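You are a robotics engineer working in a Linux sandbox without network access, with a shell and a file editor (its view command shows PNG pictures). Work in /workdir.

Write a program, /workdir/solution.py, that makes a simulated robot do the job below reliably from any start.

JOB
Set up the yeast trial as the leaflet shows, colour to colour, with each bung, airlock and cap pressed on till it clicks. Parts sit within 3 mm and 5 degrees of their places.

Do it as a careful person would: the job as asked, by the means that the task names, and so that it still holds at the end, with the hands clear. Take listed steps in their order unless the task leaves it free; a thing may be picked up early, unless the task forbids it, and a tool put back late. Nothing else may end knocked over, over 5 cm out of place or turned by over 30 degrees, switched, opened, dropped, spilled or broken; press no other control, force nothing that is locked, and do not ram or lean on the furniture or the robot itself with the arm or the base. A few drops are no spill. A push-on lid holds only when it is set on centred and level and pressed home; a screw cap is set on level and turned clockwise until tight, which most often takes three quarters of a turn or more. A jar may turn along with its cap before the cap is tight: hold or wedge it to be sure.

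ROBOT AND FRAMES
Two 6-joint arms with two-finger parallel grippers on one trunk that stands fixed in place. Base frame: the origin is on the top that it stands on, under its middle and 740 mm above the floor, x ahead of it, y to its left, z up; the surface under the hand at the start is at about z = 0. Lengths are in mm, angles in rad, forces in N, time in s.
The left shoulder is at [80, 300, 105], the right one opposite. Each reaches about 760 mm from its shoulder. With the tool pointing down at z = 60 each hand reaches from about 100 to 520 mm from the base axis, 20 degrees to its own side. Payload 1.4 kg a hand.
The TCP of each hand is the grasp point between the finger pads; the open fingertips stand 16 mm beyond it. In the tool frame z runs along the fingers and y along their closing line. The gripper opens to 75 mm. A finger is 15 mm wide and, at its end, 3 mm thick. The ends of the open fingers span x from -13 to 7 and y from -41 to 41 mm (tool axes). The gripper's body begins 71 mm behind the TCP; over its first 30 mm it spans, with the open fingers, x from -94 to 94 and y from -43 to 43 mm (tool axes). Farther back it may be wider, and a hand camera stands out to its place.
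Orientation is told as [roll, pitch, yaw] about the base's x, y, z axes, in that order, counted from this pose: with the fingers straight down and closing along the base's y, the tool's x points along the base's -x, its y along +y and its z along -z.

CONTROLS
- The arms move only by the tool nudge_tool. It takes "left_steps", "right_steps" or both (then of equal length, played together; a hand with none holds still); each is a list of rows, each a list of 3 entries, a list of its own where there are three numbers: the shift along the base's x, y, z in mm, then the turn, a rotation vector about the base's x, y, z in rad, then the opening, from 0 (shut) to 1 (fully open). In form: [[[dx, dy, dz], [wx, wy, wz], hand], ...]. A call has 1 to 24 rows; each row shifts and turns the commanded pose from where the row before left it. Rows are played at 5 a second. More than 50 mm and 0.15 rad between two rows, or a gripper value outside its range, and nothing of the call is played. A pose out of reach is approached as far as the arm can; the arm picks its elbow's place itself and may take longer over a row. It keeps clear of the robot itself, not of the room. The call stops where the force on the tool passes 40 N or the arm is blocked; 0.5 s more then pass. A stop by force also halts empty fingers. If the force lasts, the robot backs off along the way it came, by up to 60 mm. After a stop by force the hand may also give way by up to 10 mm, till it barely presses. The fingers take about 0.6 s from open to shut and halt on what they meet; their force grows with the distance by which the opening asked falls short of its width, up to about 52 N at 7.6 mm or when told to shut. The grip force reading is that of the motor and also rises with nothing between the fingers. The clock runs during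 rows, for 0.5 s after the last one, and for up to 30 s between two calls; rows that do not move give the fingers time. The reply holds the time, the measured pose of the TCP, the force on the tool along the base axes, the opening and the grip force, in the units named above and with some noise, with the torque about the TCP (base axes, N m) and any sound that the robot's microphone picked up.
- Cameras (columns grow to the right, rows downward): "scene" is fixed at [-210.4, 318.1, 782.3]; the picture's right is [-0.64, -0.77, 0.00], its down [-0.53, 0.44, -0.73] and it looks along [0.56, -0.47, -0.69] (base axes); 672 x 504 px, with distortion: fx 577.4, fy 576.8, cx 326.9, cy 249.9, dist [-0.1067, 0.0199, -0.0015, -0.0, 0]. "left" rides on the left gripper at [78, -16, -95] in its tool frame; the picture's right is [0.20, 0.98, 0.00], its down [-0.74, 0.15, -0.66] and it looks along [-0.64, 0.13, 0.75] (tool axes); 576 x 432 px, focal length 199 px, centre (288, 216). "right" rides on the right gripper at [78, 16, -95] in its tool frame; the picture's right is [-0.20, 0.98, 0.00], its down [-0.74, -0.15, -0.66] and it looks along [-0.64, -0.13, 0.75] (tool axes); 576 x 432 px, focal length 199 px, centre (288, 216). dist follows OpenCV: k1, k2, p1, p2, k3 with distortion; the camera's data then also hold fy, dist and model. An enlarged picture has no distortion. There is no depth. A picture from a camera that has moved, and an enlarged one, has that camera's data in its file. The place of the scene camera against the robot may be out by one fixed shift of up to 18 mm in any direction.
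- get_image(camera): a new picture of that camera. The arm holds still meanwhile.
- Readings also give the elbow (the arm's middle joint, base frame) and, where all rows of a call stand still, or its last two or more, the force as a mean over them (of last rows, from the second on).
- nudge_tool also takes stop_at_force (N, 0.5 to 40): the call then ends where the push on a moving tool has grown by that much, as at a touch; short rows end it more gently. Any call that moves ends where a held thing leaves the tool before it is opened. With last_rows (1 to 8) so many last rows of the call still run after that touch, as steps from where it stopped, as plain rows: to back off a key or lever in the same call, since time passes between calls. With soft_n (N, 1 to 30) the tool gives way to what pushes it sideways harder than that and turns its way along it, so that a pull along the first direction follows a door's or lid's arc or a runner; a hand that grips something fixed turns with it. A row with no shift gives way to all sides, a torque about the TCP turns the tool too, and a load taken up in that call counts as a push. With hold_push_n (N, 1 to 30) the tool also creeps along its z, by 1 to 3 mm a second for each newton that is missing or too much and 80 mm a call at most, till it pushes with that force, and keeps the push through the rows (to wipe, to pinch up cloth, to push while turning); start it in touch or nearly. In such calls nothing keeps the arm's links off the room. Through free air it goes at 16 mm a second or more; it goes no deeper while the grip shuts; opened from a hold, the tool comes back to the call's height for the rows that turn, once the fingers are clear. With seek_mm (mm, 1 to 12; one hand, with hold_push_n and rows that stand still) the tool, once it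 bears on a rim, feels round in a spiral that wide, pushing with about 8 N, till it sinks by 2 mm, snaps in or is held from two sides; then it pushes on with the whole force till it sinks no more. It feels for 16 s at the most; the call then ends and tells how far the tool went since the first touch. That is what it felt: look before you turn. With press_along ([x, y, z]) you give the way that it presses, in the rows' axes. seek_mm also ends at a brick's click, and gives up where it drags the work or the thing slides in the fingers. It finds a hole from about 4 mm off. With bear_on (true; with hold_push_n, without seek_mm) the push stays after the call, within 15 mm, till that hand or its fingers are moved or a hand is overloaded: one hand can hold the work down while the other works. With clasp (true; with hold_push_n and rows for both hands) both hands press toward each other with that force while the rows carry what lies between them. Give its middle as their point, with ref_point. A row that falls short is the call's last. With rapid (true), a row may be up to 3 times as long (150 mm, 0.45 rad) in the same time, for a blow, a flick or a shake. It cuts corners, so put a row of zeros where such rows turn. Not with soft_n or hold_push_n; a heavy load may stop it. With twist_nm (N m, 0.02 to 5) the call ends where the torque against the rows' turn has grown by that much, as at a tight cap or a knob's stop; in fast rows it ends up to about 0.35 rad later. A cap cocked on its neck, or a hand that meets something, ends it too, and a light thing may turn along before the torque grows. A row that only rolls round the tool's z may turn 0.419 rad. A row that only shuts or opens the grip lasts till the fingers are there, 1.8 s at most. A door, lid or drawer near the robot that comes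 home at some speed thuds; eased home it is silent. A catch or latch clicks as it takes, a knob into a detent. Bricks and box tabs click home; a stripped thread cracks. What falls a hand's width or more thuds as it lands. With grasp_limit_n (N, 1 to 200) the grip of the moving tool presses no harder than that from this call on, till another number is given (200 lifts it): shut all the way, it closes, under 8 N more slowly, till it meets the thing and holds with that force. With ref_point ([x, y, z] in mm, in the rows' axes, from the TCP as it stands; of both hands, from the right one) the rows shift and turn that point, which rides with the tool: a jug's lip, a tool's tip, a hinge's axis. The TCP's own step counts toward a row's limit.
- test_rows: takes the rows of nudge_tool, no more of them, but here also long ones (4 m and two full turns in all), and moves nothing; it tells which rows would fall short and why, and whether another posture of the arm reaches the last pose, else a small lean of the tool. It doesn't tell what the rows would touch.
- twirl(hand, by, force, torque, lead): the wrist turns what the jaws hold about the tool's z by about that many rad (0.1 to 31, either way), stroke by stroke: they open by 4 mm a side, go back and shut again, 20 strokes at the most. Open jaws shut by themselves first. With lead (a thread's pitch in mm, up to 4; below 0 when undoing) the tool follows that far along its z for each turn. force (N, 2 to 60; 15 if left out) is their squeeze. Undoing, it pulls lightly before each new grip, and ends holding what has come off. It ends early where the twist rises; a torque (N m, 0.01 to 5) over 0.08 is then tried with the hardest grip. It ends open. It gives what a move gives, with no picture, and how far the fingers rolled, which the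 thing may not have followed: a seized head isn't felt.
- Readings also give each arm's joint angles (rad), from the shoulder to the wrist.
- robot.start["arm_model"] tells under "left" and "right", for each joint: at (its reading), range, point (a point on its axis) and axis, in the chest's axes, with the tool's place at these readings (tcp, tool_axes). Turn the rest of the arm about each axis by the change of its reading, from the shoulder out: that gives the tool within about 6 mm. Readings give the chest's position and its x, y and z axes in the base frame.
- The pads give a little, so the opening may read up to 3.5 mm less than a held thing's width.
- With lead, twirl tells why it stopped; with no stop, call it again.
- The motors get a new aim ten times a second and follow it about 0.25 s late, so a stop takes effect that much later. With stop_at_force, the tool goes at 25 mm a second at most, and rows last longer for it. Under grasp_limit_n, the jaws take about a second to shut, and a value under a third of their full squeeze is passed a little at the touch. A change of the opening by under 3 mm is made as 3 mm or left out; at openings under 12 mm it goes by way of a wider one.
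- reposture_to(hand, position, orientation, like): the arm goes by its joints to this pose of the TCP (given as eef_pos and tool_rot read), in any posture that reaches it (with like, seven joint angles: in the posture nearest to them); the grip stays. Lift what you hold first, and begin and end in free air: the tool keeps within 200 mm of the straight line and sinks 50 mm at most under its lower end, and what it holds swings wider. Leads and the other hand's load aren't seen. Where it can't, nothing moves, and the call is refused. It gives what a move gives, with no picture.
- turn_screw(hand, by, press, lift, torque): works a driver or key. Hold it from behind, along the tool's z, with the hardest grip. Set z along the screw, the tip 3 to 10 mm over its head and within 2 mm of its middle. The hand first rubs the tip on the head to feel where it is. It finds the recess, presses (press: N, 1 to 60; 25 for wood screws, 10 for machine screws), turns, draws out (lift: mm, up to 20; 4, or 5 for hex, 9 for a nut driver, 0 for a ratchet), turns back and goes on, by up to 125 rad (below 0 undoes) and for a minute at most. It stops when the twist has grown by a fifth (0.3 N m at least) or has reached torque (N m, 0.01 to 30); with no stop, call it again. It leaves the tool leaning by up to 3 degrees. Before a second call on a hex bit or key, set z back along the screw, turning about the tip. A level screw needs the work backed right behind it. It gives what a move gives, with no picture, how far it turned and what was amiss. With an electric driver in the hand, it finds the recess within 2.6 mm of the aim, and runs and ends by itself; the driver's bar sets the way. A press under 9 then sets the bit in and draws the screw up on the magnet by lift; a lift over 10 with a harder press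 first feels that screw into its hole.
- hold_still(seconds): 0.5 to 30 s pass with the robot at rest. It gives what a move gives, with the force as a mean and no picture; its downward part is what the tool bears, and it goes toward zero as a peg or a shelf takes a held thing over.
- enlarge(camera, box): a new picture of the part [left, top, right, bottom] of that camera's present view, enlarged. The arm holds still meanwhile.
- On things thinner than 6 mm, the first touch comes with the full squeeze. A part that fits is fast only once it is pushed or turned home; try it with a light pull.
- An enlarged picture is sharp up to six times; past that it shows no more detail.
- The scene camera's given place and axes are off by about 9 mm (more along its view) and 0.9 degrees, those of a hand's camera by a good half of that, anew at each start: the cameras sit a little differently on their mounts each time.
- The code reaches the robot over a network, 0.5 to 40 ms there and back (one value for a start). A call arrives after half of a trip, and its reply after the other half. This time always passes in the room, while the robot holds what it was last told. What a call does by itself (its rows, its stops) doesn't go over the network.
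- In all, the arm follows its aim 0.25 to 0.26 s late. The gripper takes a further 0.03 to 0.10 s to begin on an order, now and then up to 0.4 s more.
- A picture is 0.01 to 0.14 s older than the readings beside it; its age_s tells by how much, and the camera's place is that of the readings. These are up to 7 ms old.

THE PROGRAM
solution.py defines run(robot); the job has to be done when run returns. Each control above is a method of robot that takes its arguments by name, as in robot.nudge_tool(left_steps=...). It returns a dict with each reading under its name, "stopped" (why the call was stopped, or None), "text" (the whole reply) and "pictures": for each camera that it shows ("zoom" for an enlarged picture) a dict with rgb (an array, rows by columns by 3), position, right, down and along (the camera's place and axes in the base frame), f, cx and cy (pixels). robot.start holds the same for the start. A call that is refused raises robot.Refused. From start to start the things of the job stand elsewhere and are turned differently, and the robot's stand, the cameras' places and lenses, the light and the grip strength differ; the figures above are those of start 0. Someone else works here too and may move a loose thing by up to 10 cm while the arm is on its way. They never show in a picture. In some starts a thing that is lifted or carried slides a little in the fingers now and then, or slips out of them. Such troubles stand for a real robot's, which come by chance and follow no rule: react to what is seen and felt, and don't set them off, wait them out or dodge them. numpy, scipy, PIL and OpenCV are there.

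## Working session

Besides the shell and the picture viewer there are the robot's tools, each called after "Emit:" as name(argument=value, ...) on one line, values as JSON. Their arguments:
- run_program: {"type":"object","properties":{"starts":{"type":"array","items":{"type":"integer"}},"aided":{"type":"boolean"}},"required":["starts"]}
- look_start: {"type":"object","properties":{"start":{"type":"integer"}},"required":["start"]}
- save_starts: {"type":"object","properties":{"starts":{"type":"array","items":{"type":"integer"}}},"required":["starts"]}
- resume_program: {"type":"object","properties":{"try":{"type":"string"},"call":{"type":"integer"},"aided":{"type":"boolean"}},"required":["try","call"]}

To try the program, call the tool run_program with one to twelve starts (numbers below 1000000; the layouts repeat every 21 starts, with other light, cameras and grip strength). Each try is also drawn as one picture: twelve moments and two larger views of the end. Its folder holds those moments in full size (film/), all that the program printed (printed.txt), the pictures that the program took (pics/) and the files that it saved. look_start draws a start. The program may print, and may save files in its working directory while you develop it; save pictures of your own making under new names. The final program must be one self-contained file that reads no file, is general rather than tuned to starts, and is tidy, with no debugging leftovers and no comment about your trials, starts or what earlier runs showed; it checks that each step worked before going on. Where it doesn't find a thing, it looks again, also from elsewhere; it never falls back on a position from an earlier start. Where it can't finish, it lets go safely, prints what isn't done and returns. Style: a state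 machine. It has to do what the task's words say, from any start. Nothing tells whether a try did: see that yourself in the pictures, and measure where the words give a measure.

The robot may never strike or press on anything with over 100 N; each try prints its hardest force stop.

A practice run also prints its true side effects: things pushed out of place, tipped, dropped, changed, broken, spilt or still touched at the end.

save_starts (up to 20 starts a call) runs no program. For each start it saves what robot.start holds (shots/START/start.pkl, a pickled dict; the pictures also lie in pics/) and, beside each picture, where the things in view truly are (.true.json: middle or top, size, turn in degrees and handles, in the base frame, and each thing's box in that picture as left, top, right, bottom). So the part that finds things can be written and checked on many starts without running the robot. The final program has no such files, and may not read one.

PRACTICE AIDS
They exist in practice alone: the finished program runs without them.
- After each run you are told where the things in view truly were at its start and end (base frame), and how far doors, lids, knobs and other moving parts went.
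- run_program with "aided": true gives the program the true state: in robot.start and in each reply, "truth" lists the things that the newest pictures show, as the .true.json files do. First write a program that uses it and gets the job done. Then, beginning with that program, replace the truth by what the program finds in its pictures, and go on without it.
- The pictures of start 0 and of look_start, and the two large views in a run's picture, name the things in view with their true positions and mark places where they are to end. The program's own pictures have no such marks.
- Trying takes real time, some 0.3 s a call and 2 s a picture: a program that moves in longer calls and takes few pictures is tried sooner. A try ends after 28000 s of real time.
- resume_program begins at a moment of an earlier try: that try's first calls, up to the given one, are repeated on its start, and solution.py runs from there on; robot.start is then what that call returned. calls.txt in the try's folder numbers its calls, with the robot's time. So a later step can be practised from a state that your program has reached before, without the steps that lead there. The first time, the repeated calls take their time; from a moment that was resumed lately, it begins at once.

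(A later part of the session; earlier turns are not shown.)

View /workdir/tmp/a.png

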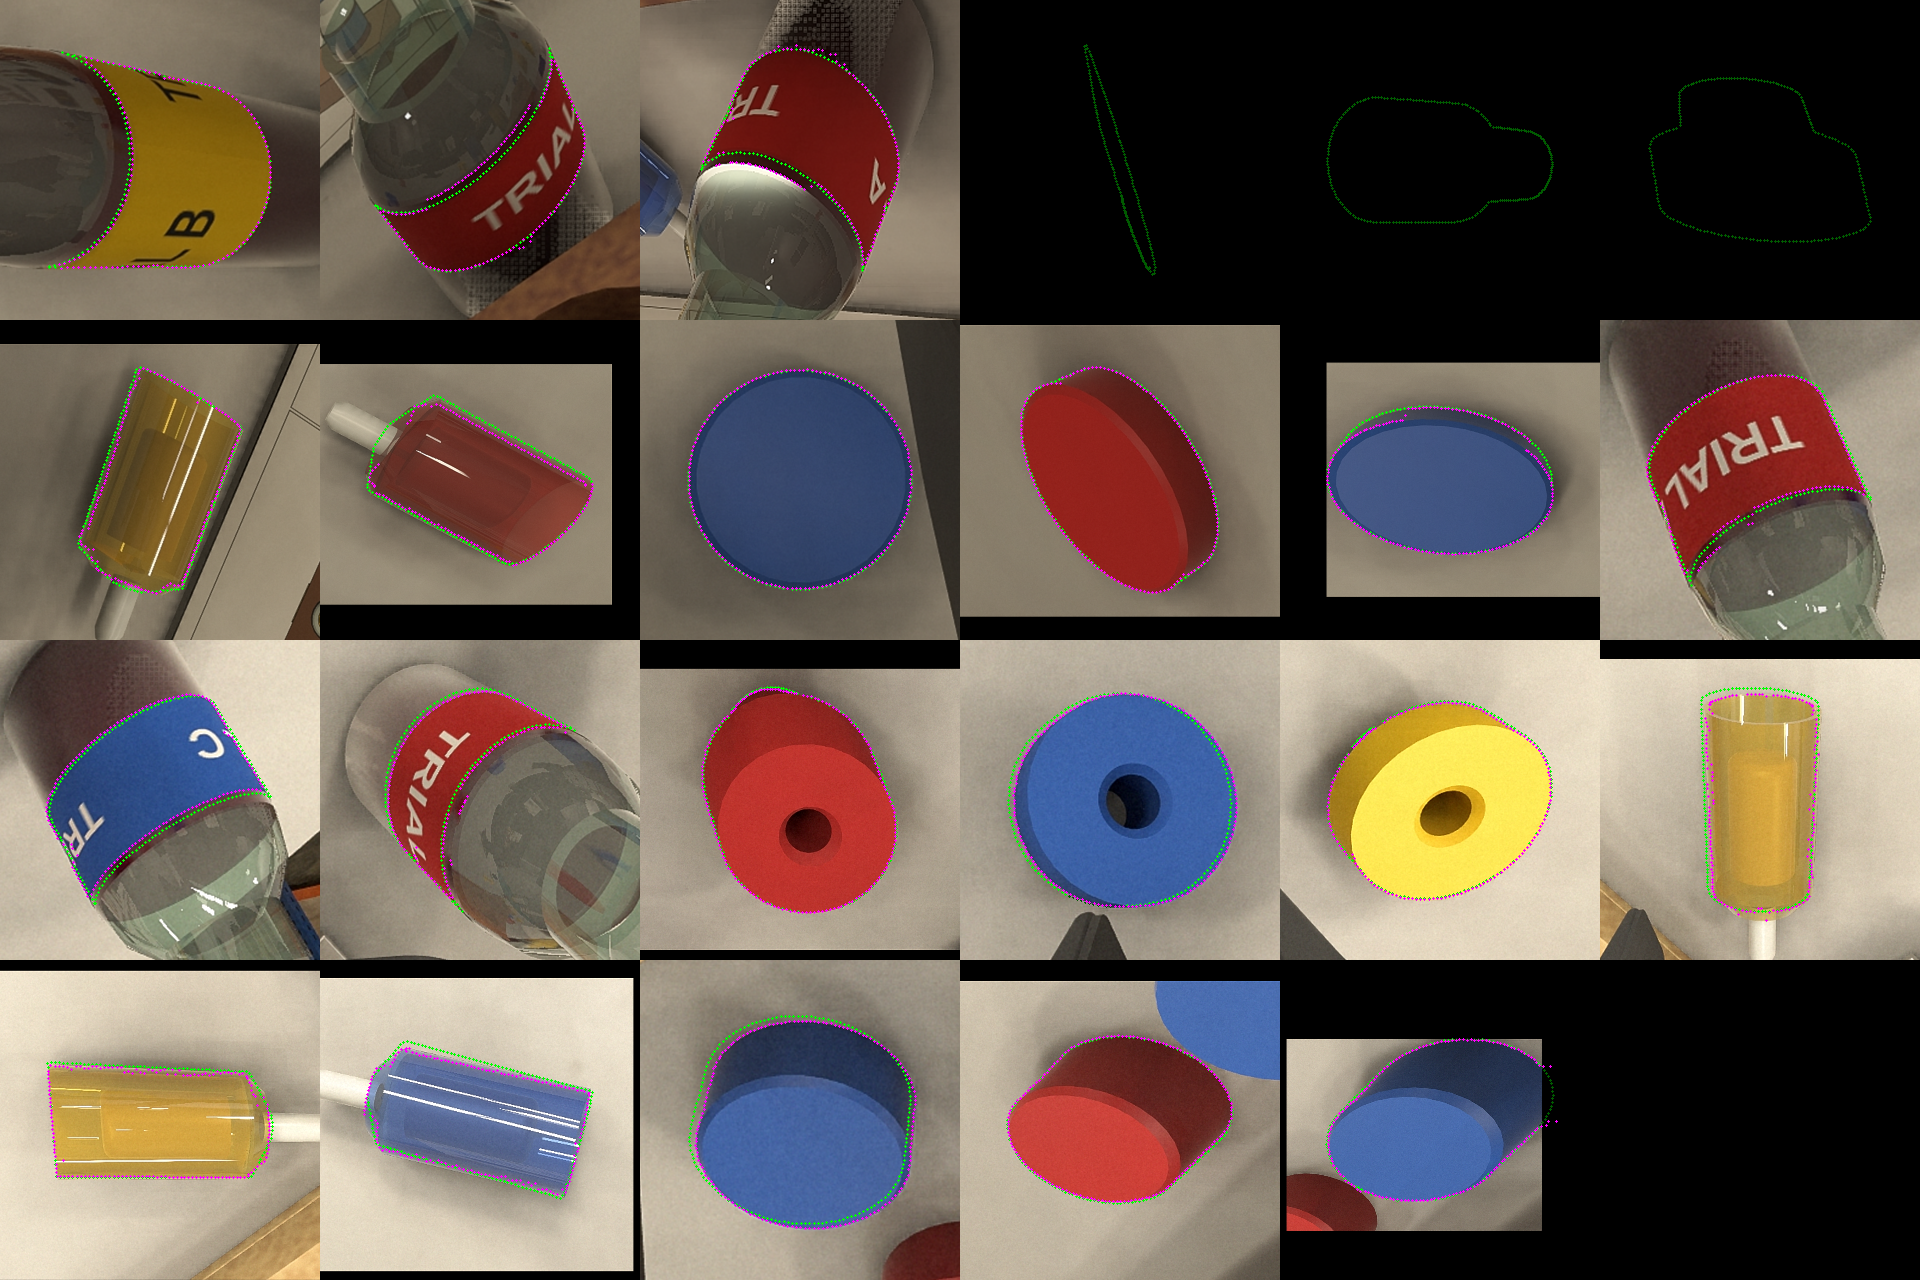

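```bash
cd /workdir && ls && wc -l m/* && cat m/a_head.py m/b_arm.py m/c_things.py
```

```text
build.py
fit2.py
fit3.py
fitm.py
geo.py
geo2.py
kin0.py
lib.py
m
mont.py
ovl.py
pics
py
runs
sfm.py
sfm2.py
shots
solution.py
src
start0
tmp
x
   90 m/a_head.py
  171 m/b_arm.py
  119 m/c_things.py
  170 m/d_view.py
  148 m/e_calib.py
  197 m/f_find.py
  121 m/g_plan.py
   76 m/h_robot.py
   66 m/i_survey.py
 1158 total
"""Set up the yeast trial: bottles into the rack, then bungs, airlocks and dust caps.

The hand cameras survey the table and calibrate both arms. A state machine then takes the
parts one at a time: it plans a grasp, looks, grips, looks again, sets the part on its seat,
presses it home and checks the result.
"""
import itertools
from collections import Counter
from dataclasses import dataclass, field

import cv2
import numpy as np
from scipy import sparse
from scipy.sparse.csgraph import connected_components, dijkstra
from scipy.spatial.distance import cdist
from scipy.spatial.transform import Rotation

DEG = np.pi / 180
UP = np.array([0.0, 0.0, 1.0])


class Trouble(Exception):
    """A step did not go as it should."""


# ---------------------------------------------------------------- rigid motions

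def shift(*xyz):
    pose = np.eye(4)
    pose[:3, 3] = np.ravel(xyz)
    return pose


def turn(axis, angle):
    """Turns about axis 0, 1 or 2, for one angle or an array of them."""
    angle = np.asarray(angle, float)
    pose = np.tile(np.eye(4), angle.shape + (1, 1))
    i, j = (axis + 1) % 3, (axis + 2) % 3
    pose[..., i, i] = pose[..., j, j] = np.cos(angle)
    pose[..., j, i], pose[..., i, j] = np.sin(angle), -np.sin(angle)
    return pose


def motion(step):
    """The pose of a shift step[:3] and a rotation vector step[3:]."""
    pose = shift(step[:3])
    pose[:3, :3] = Rotation.from_rotvec(step[3:]).as_matrix()
    return pose


def moved(pose, step):
    """The pose shifted, and turned about its own origin, along the base's axes."""
    result = motion(step)
    result[:3, :3] = result[:3, :3] @ pose[:3, :3]
    result[:3, 3] += pose[:3, 3]
    return result


def difference(start, end):
    """The step that moved() needs to get from start to end."""
    rotation = end[..., :3, :3] @ np.swapaxes(start[..., :3, :3], -1, -2)
    return np.concatenate([end[..., :3, 3] - start[..., :3, 3],
                           Rotation.from_matrix(rotation).as_rotvec()], -1)


def apply(pose, points):
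    return points @ np.swapaxes(pose[..., :3, :3], -1, -2) + pose[..., None, :3, 3]


def inverse(pose):
    return np.linalg.inv(pose)


def length(vectors):
    return np.linalg.norm(vectors, axis=-1)


def unit(vectors):
    return vectors / np.maximum(length(vectors), 1e-9)[..., None]


def upended(axis):
    """A rotation that takes z to the given direction."""
    return turn(2, np.arctan2(axis[1], axis[0])) @ turn(1, np.arccos(np.clip(axis[2], -1, 1)))


def lean(pose):
    """The angle between a pose's z and the vertical."""
    return np.arccos(np.clip(pose[..., 2, 2], -1, 1))


# ---------------------------------------------------------------- the arms

LOWER = np.array([-2.58, -1.536, -1.25, -1.536, -1.536, -2.059])
UPPER = np.array([2.58, 2.059, 1.4835, 1.536, 1.536, 2.059])
JOINT_AXES = (2, 1, 1, 1, 2, 0)
JOINT_PLACES = [shift(p) for p in
                ((0, 0, 0), (20, 0, 0), (0, 0, 264), (245, 0, 60), (74, 0, 0), (0, 0, 0))]
FLANGE = shift(166.25, 0, -44) @ turn(1, np.pi / 2)
FINGERS_DOWN = turn(1, np.pi)
MASSES = ((1, 1.5, (0, 0, 132)), (2, 1.0, (122, 0, 30)), (3, 0.45, (74, 0, 0)),
          (4, 0.4, (20, 0, 0)), (5, 0.78, (74, 0, -12)))
OPEN = 75.0

# How a real arm differs from its readings: usual value and spread of each parameter.
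OFFSETS, STAND, MOUNT, SOFTNESS, PLAY = (slice(0, 6), slice(6, 12), slice(12, 18),
                                         slice(18, 24), 24)
FLAW_USUAL = np.r_[np.array([0, 0, -0.6, 1.3, 0, 0]) * DEG, 5, 1.5, -4, -0.15 * DEG, -1.2 * DEG, 0,
                   np.zeros(6), np.array([0, 0.045, 0.11, 0.15, 0.7, 0.7]) * DEG, 0.25 * DEG]
FLAW_SPREAD = np.r_[np.array([0.7, 0.8, 0.8, 2.5, 2, 3]) * DEG, 7, 4, 2, 0.3 * DEG, 0.5 * DEG, 1e-5,
                    6, 6, 6, np.full(3, 0.5 * DEG),
                    np.array([1e-3, 0.02, 0.05, 0.15, 0.3, 0.3]) * DEG, 0.1 * DEG]


def chain(angles):
    """The frames of the six links and of the tool, in the frame of the arm's foot."""
    frames, frame = [], np.eye(4)
    for joint, (axis, place) in enumerate(zip(JOINT_AXES, JOINT_PLACES)):
        frame = frame @ place @ turn(axis, angles[..., joint])
        frames.append(frame)
    return np.stack(frames + [frame @ FLANGE], -3)


def unchain(tool):
    """The joint angles for tool poses in the frame of the arm's foot; NaN out of reach."""
    wrist = tool @ inverse(FLANGE)
    x, y, z = (wrist[..., k, 3] for k in range(3))
    swing = np.arctan2(y, x)
    m = turn(2, -swing) @ wrist
    pitch = np.arctan2(-m[..., 2, 0], m[..., 0, 0])
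    out, up = np.hypot(x, y) - 20 - 74 * np.cos(pitch), z + 74 * np.sin(pitch)
    upper, fore, span = 264.0, np.hypot(245, 60), np.hypot(out, up)
    with np.errstate(invalid='ignore'):
        rise = np.arctan2(up, out) + np.arccos((upper**2 + span**2 - fore**2) / (2 * upper * span))
    shoulder = np.pi / 2 - rise
    elbow = (np.arctan2(60, 245) - shoulder
             - np.arctan2(up - upper * np.sin(rise), out - upper * np.cos(rise)))
    return np.stack([swing, shoulder, elbow, pitch - shoulder - elbow,
                     np.arcsin(np.clip(m[..., 1, 0], -1, 1)),
                     np.arctan2(-m[..., 1, 2], m[..., 1, 1])], -1)


def joint_torques(frames, point, force):
    """The torques (N m) that a force at a point puts on the six joints."""
    axes = np.stack([frames[..., j, :3, axis] for j, axis in enumerate(JOINT_AXES)], -2)
    levers = point[..., None, :] - frames[..., :6, :3, 3]
    return (axes * np.cross(levers, force)).sum(-1) / 1000


def weight_torques(angles):
    frames = chain(angles)
    return sum(joint_torques(frames, (frames[..., link, :, :] @ np.r_[centre, 1])[..., :3],
                             -9.81 * mass * UP) * (np.arange(6) <= link)
               for link, mass, centre in MASSES)


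def leeway(angles):
    """How far the nearest joint is from its stop; negative out of reach."""
    return np.nan_to_num(np.minimum(angles - LOWER, UPPER - angles).min(-1), nan=-1.0)


def row_of_balls(start, end, radius, count):
    return [(*p, radius) for p in np.linspace(start, end, count)]


def finger_balls():
    """Balls (x, y, z, r) that fill one finger whose pad lies in the plane y = 0."""
    balls = []
    for z in (14.5, 9, 3, -4, -12, -21, -31, -42, -55):
        back = np.interp(z, (-50, -43, -30, -7, 16), (-95, -68, -48, -25, -5))
        r = np.interp(z, (-52, -30, -10, 16), (24, 14, 7, 3)) / 2
        count = int((7 - back) / (6 + r)) + 2
        balls += row_of_balls((back + r, r, z), (7 - r, r, z), r, count)
    edges = row_of_balls((3, 8, -22), (3, 25, -56), 5, 4) + row_of_balls((3, 4, -22), (3, 4, -56), 4, 4)
    return np.array(balls + edges)


FINGER = finger_balls()
PALM = np.array([ball for y in (-33, -11, 11, 33)
                 for ball in row_of_balls((-86, y, -75), (-4, y, -75), 13, 5)]
                + row_of_balls((-44, 0, -100), (-44, 0, -180), 31, 4) + [(-83, 0, -96, 18)])
LINKS = {1: np.array(row_of_balls((0, 0, 115), (0, 0, 215), 42, 3)),
         2: np.array(row_of_balls((0, 0, 5), (55, 0, 55), 54, 2)
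                     + row_of_balls((100, 0, 60), (210, 0, 60), 33, 4) + [(245, 0, 60, 42)]),
         3: np.array([(10, 0, 45, 34), (45, 0, 65, 34), (74, 0, 55, 35), (74, 0, 85, 35)])}


class Arm:
    """One arm: its calibrated model and what is known of its present state."""

    def __init__(self, name, start):
        self.name, self.side = name, 1 if name == 'left' else -1
        self.foot = shift(60, 300 * self.side, 105)
        self.flaws = FLAW_USUAL.copy()
        self.level = np.eye(4)
        self.white = np.ones(3)
        self.held = self.grasp = None
        self.update(start)
        self.aim, self.opening = self.reading, OPEN
        self.mount = inverse(self.reading) @ camera_pose(start['pictures'][name])

    def update(self, reply):
        roll, pitch, yaw = reply[self.name + '_tool_rot']
        self.reading = (shift(reply[self.name + '_eef_pos']) @ turn(2, yaw) @ turn(1, pitch)
                        @ turn(0, roll) @ FINGERS_DOWN)
        self.angles = self.motor_angles(self.reading)
        self.width = reply[self.name + '_grip_width']
        self.force = np.array(reply.get(self.name + '_mean force', reply[self.name + '_ft_force']))

    def motor_angles(self, reading):
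        return unchain(inverse(self.foot) @ reading)

    def motor_pose(self, angles):
        return self.foot @ chain(angles)[..., 6, :, :]

    def stand(self, flaws):
        return self.level @ self.foot @ motion(flaws[STAND])

    @staticmethod
    def sag(angles, flaws):
        torques = weight_torques(angles)
        sag = flaws[OFFSETS] + flaws[SOFTNESS] * torques
        sag[..., 1] += flaws[PLAY] * np.tanh(torques[..., 1] / 0.4)
        return sag

    def frames(self, angles, flaws=None):
        """The true frames of the links and the tool at these motor angles."""
        flaws = self.flaws if flaws is None else flaws
        return self.stand(flaws) @ chain(angles + self.sag(angles, flaws))

    def tool(self, angles=None):
        return self.frames(self.angles if angles is None else angles)[..., 6, :, :]

    def camera(self, angles, flaws=None):
        flaws = self.flaws if flaws is None else flaws
        return self.frames(angles, flaws)[..., 6, :, :] @ self.mount @ motion(flaws[MOUNT])

    def solve(self, tool):
        """The motor angles that bring the tool to these true poses."""
        true = unchain(inverse(self.stand(self.flaws)) @ tool)
        return true - self.sag(true - self.sag(true, self.flaws), self.flaws)

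    def hand_balls(self, opening):
        fingers = [(FINGER + (0, opening / 2, 0, 0)) * (1, side, 1, 1) for side in (1, -1)]
        camera = row_of_balls((0, 0, -120), (64, -14 * self.side, -118), 14, 4)
        return np.vstack([*fingers, PALM, camera, (84, -16 * self.side, -110, 22)])

    def balls(self, angles, opening):
        """Centres and radii of balls that fill the arm, from the shoulder to the hand."""
        frames = self.frames(angles)
        groups = {**LINKS, 6: self.hand_balls(opening)}
        centres = [apply(frames[..., link, :, :], group[:, :3]) for link, group in groups.items()]
        return np.concatenate(centres, -2), np.vstack(list(groups.values()))[:, 3]


def camera_pose(picture):
    pose = shift(picture['position'])
    axes = np.array([picture[key] for key in ('right', 'down', 'along')]).T
    pose[:3, :3] = Rotation.from_matrix(axes).as_matrix()
    return pose


# ---------------------------------------------------------------- the things

COLOURS = ('red', 'yellow', 'blue')
KINDS = ('bottle', 'bung', 'airlock', 'cap')


def rings(*profile):
    """Points on circles (radius, height) about z."""
    around = np.linspace(0, 2 * np.pi, 48, endpoint=False)
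    return np.vstack([np.c_[r * np.cos(around), r * np.sin(around), np.full(48, z)]
                      for r, z in profile])


def block(long, wide, high):
    return np.array(list(itertools.product((-long / 2, long / 2), (-wide / 2, wide / 2), (0, high))))


@dataclass
class Shape:
    """A kind of thing, in its own frame: z is up when it is in its place, from its lowest point."""
    solids: list            # (bottom, top, half length, half width, radius)
    coloured: list          # convex pieces that show its colour
    middle: float           # the height of the middle of these
    width: float = 0.0      # between the pads
    grips: tuple = ()       # (height on the axis, x and z of that point in the tool's frame)
    sinks: float = 0.0      # how far it goes into or over its seat

    @property
    def height(self):
        return max(solid[1] for solid in self.solids)


def drums(*stack):
    return [(bottom, top, 0, 0, radius) for bottom, top, radius in stack]


SHAPES = {
    'bottle': Shape(drums((0, 96, 28), (96, 102, 25.5), (102, 107, 21), (107, 128, 17)),
                    [rings((28.2, 42), (28.2, 79))], 60, 34, ((119, -1, 7),), 30),
    'bung': Shape(drums((0, 14, 13), (14, 28, 19)),
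                  [rings((19, 14), (19, 28)), rings((11.5, 0), (13, 14))], 18, 38,
                  ((22, 0, 10),), 14),
    'airlock': Shape(drums((0, 21, 4.5), (21, 27, 12), (27, 88, 17)),
                     [rings((5, 21), (17, 28), (17, 88))], 56, 34,
                     ((58, -1, 6), (76, -1, 8), (38, -1, 8)), 18),
    'cap': Shape(drums((0, 16, 20.4)), [rings((20.4, 0), (20.4, 14.8), (19.2, 16))], 8, 41,
                 ((10, 1, 12),), 12),
    'rack': Shape([(0, 40, 145, 45, 0), (0, 6, 170, 14, 0)], [block(290, 90, 40)], 20),
    'stand': Shape([(0, 28, 85, 25, 0)], [block(170, 50, 28)], 14),
    'leaflet': Shape([(-170, 0, 153, 210, 0)], [], 0),
}
LEAFLET_LEAN = 30 * DEG
WELL_PITCH, WELL_RADIUS, WELL_FLOOR = 95.0, 30.0, 10.0


@dataclass(eq=False)
class Thing:
    kind: str
    colour: str
    pose: np.ndarray
    home: bool = False

    def __str__(self):
        return f'{self.colour} {self.kind}'

    @property
    def shape(self):
        return SHAPES[self.kind]

    @property
    def middle(self):
        return self.pose[:3, 3] + self.shape.middle * self.pose[:3, 2]

    def solids(self, padding=0.0):
        return [solid(self.pose @ shift(0, 0, (bottom + top) / 2),
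                      (x, y, (top - bottom) / 2), radius, padding)
                for bottom, top, x, y, radius in self.shape.solids]

    def balls(self):
        """Balls (x, y, z, r) along the skin of a round part, in its own frame."""
        return np.vstack([np.c_[rings((radius - 3, z))[::4], np.full(12, 3.0)]
                          for bottom, top, _, _, radius in self.shape.solids
                          for z in np.linspace(bottom + 3, top - 3, int(top - bottom + 22) // 16)])


def solid(pose, half, radius=0.0, padding=0.0):
    """A box with rounded upright edges, as one row of numbers; a drum is such a box too."""
    return np.r_[pose[:3, 3], pose[:3, :3].ravel(), half, radius, padding]


def gaps(centres, radii, solids):
    """For each set of balls, the narrowest gap to the solids; wide gaps are only bounded."""
    solids = np.array(solids)
    points, radii = centres.reshape(-1, 3), np.broadcast_to(radii, centres.shape[:-1]).ravel()
    sizes = length(solids[:, 12:15] + solids[:, 15:16] * (0.71, 0.71, 0)) + solids[:, 16]
    table = cdist(points, solids[:, :3]) - sizes - radii[:, None]
    i, k = np.nonzero(table < 30)
    near = solids[k]
    local = np.einsum('ni,nij->nj', points[i] - near[:, :3], near[:, 3:12].reshape(-1, 3, 3))
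    x, y, z = (np.abs(local) - near[:, 12:15]).T
    across = (np.hypot(np.maximum(x, 0), np.maximum(y, 0)) + np.minimum(np.maximum(x, y), 0)
              - near[:, 15])
    table[i, k] = (np.hypot(np.maximum(across, 0), np.maximum(z, 0))
                   + np.minimum(np.maximum(across, z), 0) - near[:, 16] - radii[i])
    return table.reshape(len(centres), -1).min(1)


def rod(start, end, radius, padding):
    start, end = np.array(start, float), np.array(end, float)
    return solid(shift((start + end) / 2) @ upended(unit(end - start)),
                 (0, 0, length(end - start) / 2), radius, padding)


TRUNK = [rod((-5, 0, 0), (-5, 0, 110), 55, 8), rod((-10, 0, 90), (-170, 0, 550), 30, 15),
         rod((-125, 0, 560), (-125, 0, 800), 110, 15),
         *(rod((60, y, 0), (60, y, 130), 48, 4) for y in (300, -300)),
         *(solid(shift(60, y, 0), (38, 100, 5), 0, 3) for y in (300, -300))]
```

```bash
cd /workdir && cat m/d_view.py m/e_calib.py
```

```text
# ---------------------------------------------------------------- pictures

# hue from, hue to (degrees) and least saturation, once the table is made grey
TINTS = {'red': (-15, 10.5, 0.36), 'yellow': (40, 62, 0.38), 'blue': (205, 240, 0.3),
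         'cork': (10.5, 31, 0.25), 'wood': (27, 44, 0.22)}
WIDE = dict(f=199.1, cx=288.0, cy=216.0, rgb=np.zeros((432, 576, 3), np.uint8))


def sample(image, pixels):
    """Values of an image at places whose pixel centres lie at half numbers."""
    grid = (pixels - 0.5).astype(np.float32)
    return cv2.remap(image, grid[..., 0], grid[..., 1], cv2.INTER_LINEAR,
                     borderMode=cv2.BORDER_REPLICATE).astype(float)


class View:
    """A picture of a hand's camera, with the posture in which it was taken."""

    def __init__(self, arm, picture, other=None):
        self.arm, self.rgb = arm, picture['rgb']
        self.focal, self.centre = picture['f'], np.array([picture['cx'], picture['cy']])
        self.size = np.array(self.rgb.shape[1::-1])
        self.reading, self.opening = arm.reading, arm.width
        self.reported = camera_pose(picture) if 'along' in picture else arm.reading @ arm.mount
        self.other = (other, other.angles, other.width) if other else None
        self.slack = np.zeros(6)
        self.features, self.matches = None, {}
        self.place()

    def place(self):
        """Works out where the camera was, by the arm's present calibration."""
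        self.angles = self.arm.motor_angles(self.reported @ inverse(self.arm.mount))
        self.pose = self.arm.camera(self.angles + self.slack)
        self.eye, self.cache = self.pose[:3, 3], {}

    def project(self, points):
        local = (points - self.eye) @ self.pose[:3, :3]
        depth = np.maximum(local[..., 2], 1.0)
        return local[..., :2] / depth[..., None] * self.focal + self.centre, depth

    def rays(self, pixels):
        flat = (pixels - self.centre) / self.focal
        return unit(np.c_[flat, np.ones(len(flat))] @ self.pose[:3, :3].T)

    def hidden(self):
        """The pixels that the robot's own arms cover."""
        if 'hidden' not in self.cache:
            mask = np.zeros(self.rgb.shape[:2], np.uint8)
            for arm, angles, opening in filter(None, [(self.arm, self.angles, self.opening),
                                                      self.other]):
                centres, radii = arm.balls(angles, opening)
                pixels, depth = self.project(centres)
                stretch = length(centres - self.eye) / depth
                for k in np.nonzero((depth > radii + 8) & (stretch < 2.5))[0]:
                    size = (radii[k] + 2) * self.focal / depth[k] * np.sqrt(stretch[k])
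                    cv2.circle(mask, pixels[k].astype(int).tolist(), int(size), 1, -1)
            self.cache['hidden'] = cv2.morphologyEx(mask, cv2.MORPH_CLOSE, np.ones((9, 9)))
        return self.cache['hidden']

    def shows(self, points, border=3, past_hand=True):
        pixels, depth = self.project(points)
        seen = (depth > 20) & (pixels > border).all(-1) & (pixels < self.size - border).all(-1)
        if past_hand:
            x, y = np.clip(pixels, 0, self.size - 1).astype(int).T
            seen &= self.hidden()[y, x].T == 0
        return seen

    def tinted(self, tint):
        """The pixels of one of the TINTS."""
        if tint not in self.cache:
            balanced = cv2.GaussianBlur(self.rgb, (0, 0), 0.7) / self.arm.white
            hue, saturation, value = cv2.split(
                cv2.cvtColor(balanced.astype(np.float32), cv2.COLOR_RGB2HSV))
            hue[hue > 300] -= 360
            strong = value * saturation > 12
            for name, (low, high, least) in TINTS.items():
                self.cache[name] = np.packbits((hue >= low) & (hue < high) & (saturation > least)
                                               & strong, axis=1)
        return np.unpackbits(self.cache[tint], axis=1)


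def table_white(views):
    """The colour that a camera gives to the table, the largest bright thing in its pictures."""
    pixels = np.vstack([view.rgb[::4, ::4].reshape(-1, 3) for view in views]).astype(float)
    pixels = pixels[pixels.max(1) < 245]
    bright = pixels[pixels.min(1) > np.percentile(pixels.min(1), 80)]
    return np.median(bright / bright.mean(1, keepdims=True), 0)


def outline(thing, pose, view):
    """Points round the coloured part of a thing as a view sees it, and the way out at each."""
    polygons = []
    for piece in thing.shape.coloured:
        points = apply(pose, piece)
        if thing.kind == 'bottle':
            facing = ((apply(inverse(pose), view.eye) - piece[:48]) * piece[:48])[:, :2].sum(1) > 0
            arc = np.roll(np.arange(48), -np.argmin(facing))
            order = np.r_[arc[facing[arc]], 48 + arc[facing[arc]][::-1]]
        else:
            order = cv2.convexHull(view.project(points)[0].astype(np.float32), returnPoints=False)
        polygons.append(points[order.ravel()])
    flats = [view.project(polygon)[0] for polygon in polygons]
    points, normals = np.zeros((0, 3)), np.zeros((0, 2))
    for polygon, flat in zip(polygons, flats):
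        if len(flat) < 3:
            continue
        sides = np.roll(flat, -1, 0) - flat
        run = np.r_[0, np.cumsum(length(sides))]
        along = np.linspace(0, run[-1], int(np.clip(run[-1] / 2, 12, 160)), endpoint=False)
        side = np.searchsorted(run, along, 'right') - 1
        share = ((along - run[side]) / length(sides)[side])[:, None]
        spots = polygon[side] * (1 - share) + np.roll(polygon, -1, 0)[side] * share
        sense = np.sign(cv2.contourArea(flat.astype(np.float32), oriented=True))
        outside = np.ones(len(spots), bool)
        for rival in (each.astype(np.float32) for each in flats if each is not flat):
            outside &= [cv2.pointPolygonTest(rival, pixel, True) < -0.5
                        for pixel in view.project(spots)[0].tolist()]
        points = np.vstack([points, spots[outside]])
        normals = np.vstack([normals, sense * unit(sides[side, ::-1] * (1, -1))[outside]])
    return points, normals


def find_edges(view, tint, pixels, normals, reach):
    """How far along each normal the tint ends, in pixels; NaN where it does not."""
    step = max(0.5, reach / 12)
    offsets = step * np.arange(-int(reach / step) - 5, int(reach / step) + 6)
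    probes = pixels[:, None] + offsets[:, None] * normals[:, None]
    inside, rgb = sample(view.tinted(tint) * np.uint8(255), probes) / 255, sample(view.rgb, probes)
    contrast = np.pad(length(rgb[:, 2:] - rgb[:, :-2]), ((0, 0), (1, 1)))
    ends = ((inside[:, :-10] + inside[:, 2:-8]) * (2 - inside[:, 8:-2] - inside[:, 10:])) / 4
    worth = (ends > 0.45) * ends * contrast[:, 5:-5] * (1 - 0.4 * np.abs(offsets[5:-5]) / reach)
    near = worth.argmax(1)[:, None] + np.arange(2, 9)
    weights = np.take_along_axis(contrast, near, 1) ** 2 + 1e-6
    return np.where(worth.max(1) > 3, (offsets[near] * weights).sum(1) / weights.sum(1), np.nan)


def fit(thing, views, spread, reaches=(6, 3, 1.5, 1), pose=None):
    """Moves a thing's outline onto the edges in the views.

    spread is how far its middle may be off along, and about, the base's axes; reaches are how far
    edges are sought in each round. Gives the pose and the share of the outline that was found.
    """
    start = (thing.pose if pose is None else pose) @ shift(0, 0, thing.shape.middle)
    middle, stiffness = start, np.maximum(spread, 1e-5) ** -2.0
    for reach in reaches:
        pose = middle @ shift(0, 0, -thing.shape.middle)
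        normal, pull = np.diag(stiffness), -stiffness * difference(start, middle)
        found = sought = 0.0
        for view in views:
            points, normals = outline(thing, pose, view)
            seen = view.shows(points, past_hand=thing is not view.arm.held)
            if seen.sum() < 8:
                continue
            pixels, depth = view.project(points[seen])
            normals, scale = normals[seen], view.focal / depth.mean()
            offsets = find_edges(view, thing.colour, pixels, normals, max(1.5, reach * scale))
            share = seen.mean() / seen.sum()
            found += share * (np.abs(offsets) < max(0.8, 0.7 * scale)).sum()
            sought += share * seen.sum()
            inward = -(normals * (pixels - view.centre)).sum(1) / view.focal
            by_shift = np.c_[normals, inward] @ view.pose[:3, :3].T * (view.focal / depth)[:, None]
            slopes = np.c_[by_shift, np.cross(points[seen] - middle[:3, 3], by_shift)]
            weights = np.nan_to_num(1 / (1 + (offsets / max(0.5, reach * scale / 3)) ** 2) ** 2)
            weights *= 30 * share / max(0.3, 0.1 * scale) ** 2
            normal = normal + slopes.T @ (slopes * weights[:, None])
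            pull = pull + slopes.T @ (np.nan_to_num(offsets) * weights)
        middle = moved(middle, np.linalg.solve(normal, pull))
    return middle @ shift(0, 0, -thing.shape.middle), found / max(sought, 0.5)


# ---------------------------------------------------------------- calibration

SLACK_SPREAD = np.array([0.05, 0.06, 0.06, 0.08, 0.12, 0.12]) * DEG


def find_features(view):
    """Features, found in a conformal copy of the picture so that its rim is not stretched."""
    def flatten(pixels):
        bent = (pixels - (330, 270)) / (3 * view.focal)
        return 2 * bent / (1 - (bent * bent).sum(-1, keepdims=True))

    source = flatten(np.indices((540, 660))[::-1].transpose(1, 2, 0)) * view.focal + view.centre
    grey = sample(np.sqrt(cv2.cvtColor(view.rgb, cv2.COLOR_RGB2GRAY) * np.float32(255)), source)
    hidden = cv2.dilate(view.hidden(), np.ones((21, 21)))
    free = (sample(hidden, source) == 0) & (np.abs(source - view.centre) < view.centre - 4).all(-1)
    sift = cv2.SIFT_create(2000, contrastThreshold=0.012, enable_precise_upscale=True)
    spots, looks = sift.detectAndCompute(grey.astype(np.uint8), free.astype(np.uint8))
    if looks is None:
        return np.zeros((0, 2)), np.zeros((0, 128), np.float32)
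    places = flatten(np.array([spot.pt for spot in spots]))
    return places, np.sqrt(looks / looks.sum(1, keepdims=True))


def match(first, second):
    """Pairs of indices of the features that two views have in common."""
    (places_a, looks_a), (places_b, looks_b) = first.features, second.features
    none = np.zeros((0, 2), int)
    if min(len(looks_a), len(looks_b)) < 20 or first.pose[:3, 2] @ second.pose[:3, 2] < 0.1:
        return none
    alike = looks_a @ looks_b.T
    a, b = np.arange(len(alike)), alike.argmax(1)
    best, mutual = alike[a, b], alike.argmax(0)[b] == a
    alike[a, b] = 0
    pairs = np.c_[a, b][mutual & (1 - best < 0.58 * (1 - alike.max(1)))]
    rays_a, rays_b = (view.rays(places[pairs[:, k]] * view.focal + view.centre)
                      for k, (view, places) in enumerate([(first, places_a), (second, places_b)]))
    between = second.eye - first.eye
    pairs = pairs[np.abs(np.cross(rays_a, rays_b) @ between) < 0.15 * length(between) + 15]
    if len(pairs) < 16:
        return none
    _, good = cv2.findEssentialMat(places_a[pairs[:, 0]], places_b[pairs[:, 1]], np.eye(3),
                                   cv2.RANSAC, 0.999, 0.7 / first.focal)
    return none if good is None or good.sum() < 16 else pairs[good[:, 0] > 0]


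def find_tracks(views):
    """Sightings of features seen three times or more: which view, which feature, and where."""
    for view in views:
        view.features = view.features or find_features(view)
    counts = [len(view.features[0]) for view in views]
    starts, links = np.cumsum([0] + counts), []
    for (i, first), (j, second) in itertools.combinations(enumerate(views), 2):
        if second not in first.matches:
            first.matches[second] = match(first, second)
        links.append(first.matches[second] + (starts[i], starts[j]))
    links = np.vstack(links)
    graph = sparse.coo_matrix((np.ones(len(links)), links.T), (starts[-1], starts[-1]))
    _, track = connected_components(graph, directed=False)
    seen_in = np.repeat(np.arange(len(views)), counts)
    sightings = np.bincount(track)
    distinct = np.bincount(np.unique(np.c_[track, seen_in], axis=0)[:, 0])
    keep = ((distinct >= 3) & (sightings == distinct))[track]
    places = np.vstack([view.features[0] for view in views])
    return seen_in[keep], np.unique(track[keep], return_inverse=True)[1], places[keep]


def summed(index, values):
    total = np.zeros((index.max() + 1,) + values.shape[1:])
    np.add.at(total, index, values)
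    return total


def triangulate(track, eyes, rays):
    """The point nearest to the rays of each track; a far one where they do not meet ahead."""
    across = np.eye(3) - rays[:, :, None] * rays[:, None]
    points = np.linalg.solve(summed(track, across) + 1e-6 * np.eye(3),
                             summed(track, across @ eyes[..., None]))[..., 0]
    behind = ((points[track] - eyes) * rays).sum(1) < 60
    points[track[behind]] = (eyes + 1500 * rays)[behind]
    return points


def camera_poses(arms, views, unknowns):
    """Camera poses for the arms' flaws and the views' slack, and how they change with these."""
    count = len(FLAW_USUAL)
    slack = unknowns[2 * count:].reshape(-1, 6)
    poses, slopes = np.zeros((len(views), 4, 4)), np.zeros((len(views), 6, len(unknowns)))
    for n, arm in enumerate(arms):
        own = np.array([k for k, view in enumerate(views) if view.arm is arm])
        angles = np.array([views[k].angles for k in own]) + slack[own]
        flaws = unknowns[n * count:(n + 1) * count]
        poses[own] = arm.camera(angles, flaws)
        for k, step in enumerate(np.eye(count) * 1e-5):
            slopes[own, :, n * count + k] = difference(poses[own], arm.camera(angles, flaws + step))
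        for k, step in enumerate(np.eye(6) * 1e-5):
            slopes[own, :, 2 * count + 6 * own + k] = difference(poses[own],
                                                                 arm.camera(angles + step, flaws))
    return poses, slopes.reshape(-1, len(unknowns)) / 1e-5


def calibrate(arms, views):
    """Fits the arms' flaws to what the views share (bundle adjustment); gives the sure points."""
    seen_in, track, places = find_tracks(views)
    usual = np.r_[FLAW_USUAL, FLAW_USUAL, np.zeros(6 * len(views))]
    stiffness = np.r_[FLAW_SPREAD, FLAW_SPREAD, np.tile(SLACK_SPREAD, len(views))] ** -2.0
    unknowns = np.concatenate([arm.flaws for arm in arms] + [view.slack for view in views])
    focal, points = views[0].focal, None

    def spread_out(blocks, index):
        return sparse.bsr_matrix((blocks, index, np.arange(len(index) + 1))).tocsr()

    for step in range(24):
        poses, slopes = camera_poses(arms, views, unknowns)
        axes, eyes = poses[seen_in, :3, :3], poses[seen_in, :3, 3]
        if step in (0, 6, 12):
            rays = (axes @ np.c_[places, np.ones(len(places))][..., None])[..., 0]
            points = triangulate(track, eyes, unit(rays))
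        sight = points[track] - eyes
        local = (sight[:, None] @ axes)[:, 0]
        depth = np.maximum(local[:, 2:], 20)
        flat = local[:, :2] / depth
        miss = length(flat - places) * focal
        weight = (local[:, 2] > 20) / np.hypot(1, miss / max(0.5, 12 * 0.75**step)) / 0.4 * focal
        by_point = ((axes[:, :, :2] - axes[:, :, 2:] * flat[:, None]).transpose(0, 2, 1)
                    * (weight[:, None] / depth)[..., None])
        by_camera = np.concatenate([-by_point, np.cross(by_point, sight[:, None])], 2)
        error = ((flat - places) * weight[:, None]).ravel()
        curvature = summed(track, by_point.transpose(0, 2, 1) @ by_point)
        damping = 1e-7 + 1e-5 * np.trace(curvature, axis1=1, axis2=2)
        doubt = np.linalg.inv(curvature + damping[:, None, None] * np.eye(3))
        on_points, on_cameras = spread_out(by_point, track), spread_out(by_camera, seen_in)
        freed, coupling = spread_out(doubt, np.arange(len(doubt))), on_cameras.T @ on_points
        used = slopes[:on_cameras.shape[1]]
        reduced = (on_cameras.T @ on_cameras - coupling @ freed @ coupling.T).toarray()
        pull = on_cameras.T @ error - coupling @ (freed @ (on_points.T @ error))
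        change = -np.linalg.solve(used.T @ reduced @ used + np.diag(stiffness),
                                  used.T @ pull + stiffness * (unknowns - usual))
        points -= (freed @ (on_points.T @ error + coupling.T @ (used @ change))).reshape(-1, 3)
        unknowns += change
    arms[0].flaws, arms[1].flaws, slack = np.split(unknowns, [len(FLAW_USUAL), 2 * len(FLAW_USUAL)])
    for view, own in zip(views, slack.reshape(-1, 6)):
        view.slack = own
        view.place()
    print('BA', len(views), len(points), np.median(miss).round(2), (miss < 1).mean().round(2), np.bincount(seen_in[miss < 1]).tolist())  # DEV
    sure = (np.bincount(track, miss < 1) >= 3) & (np.trace(doubt, axis1=1, axis2=2) < 16)
    return points[sure]
```

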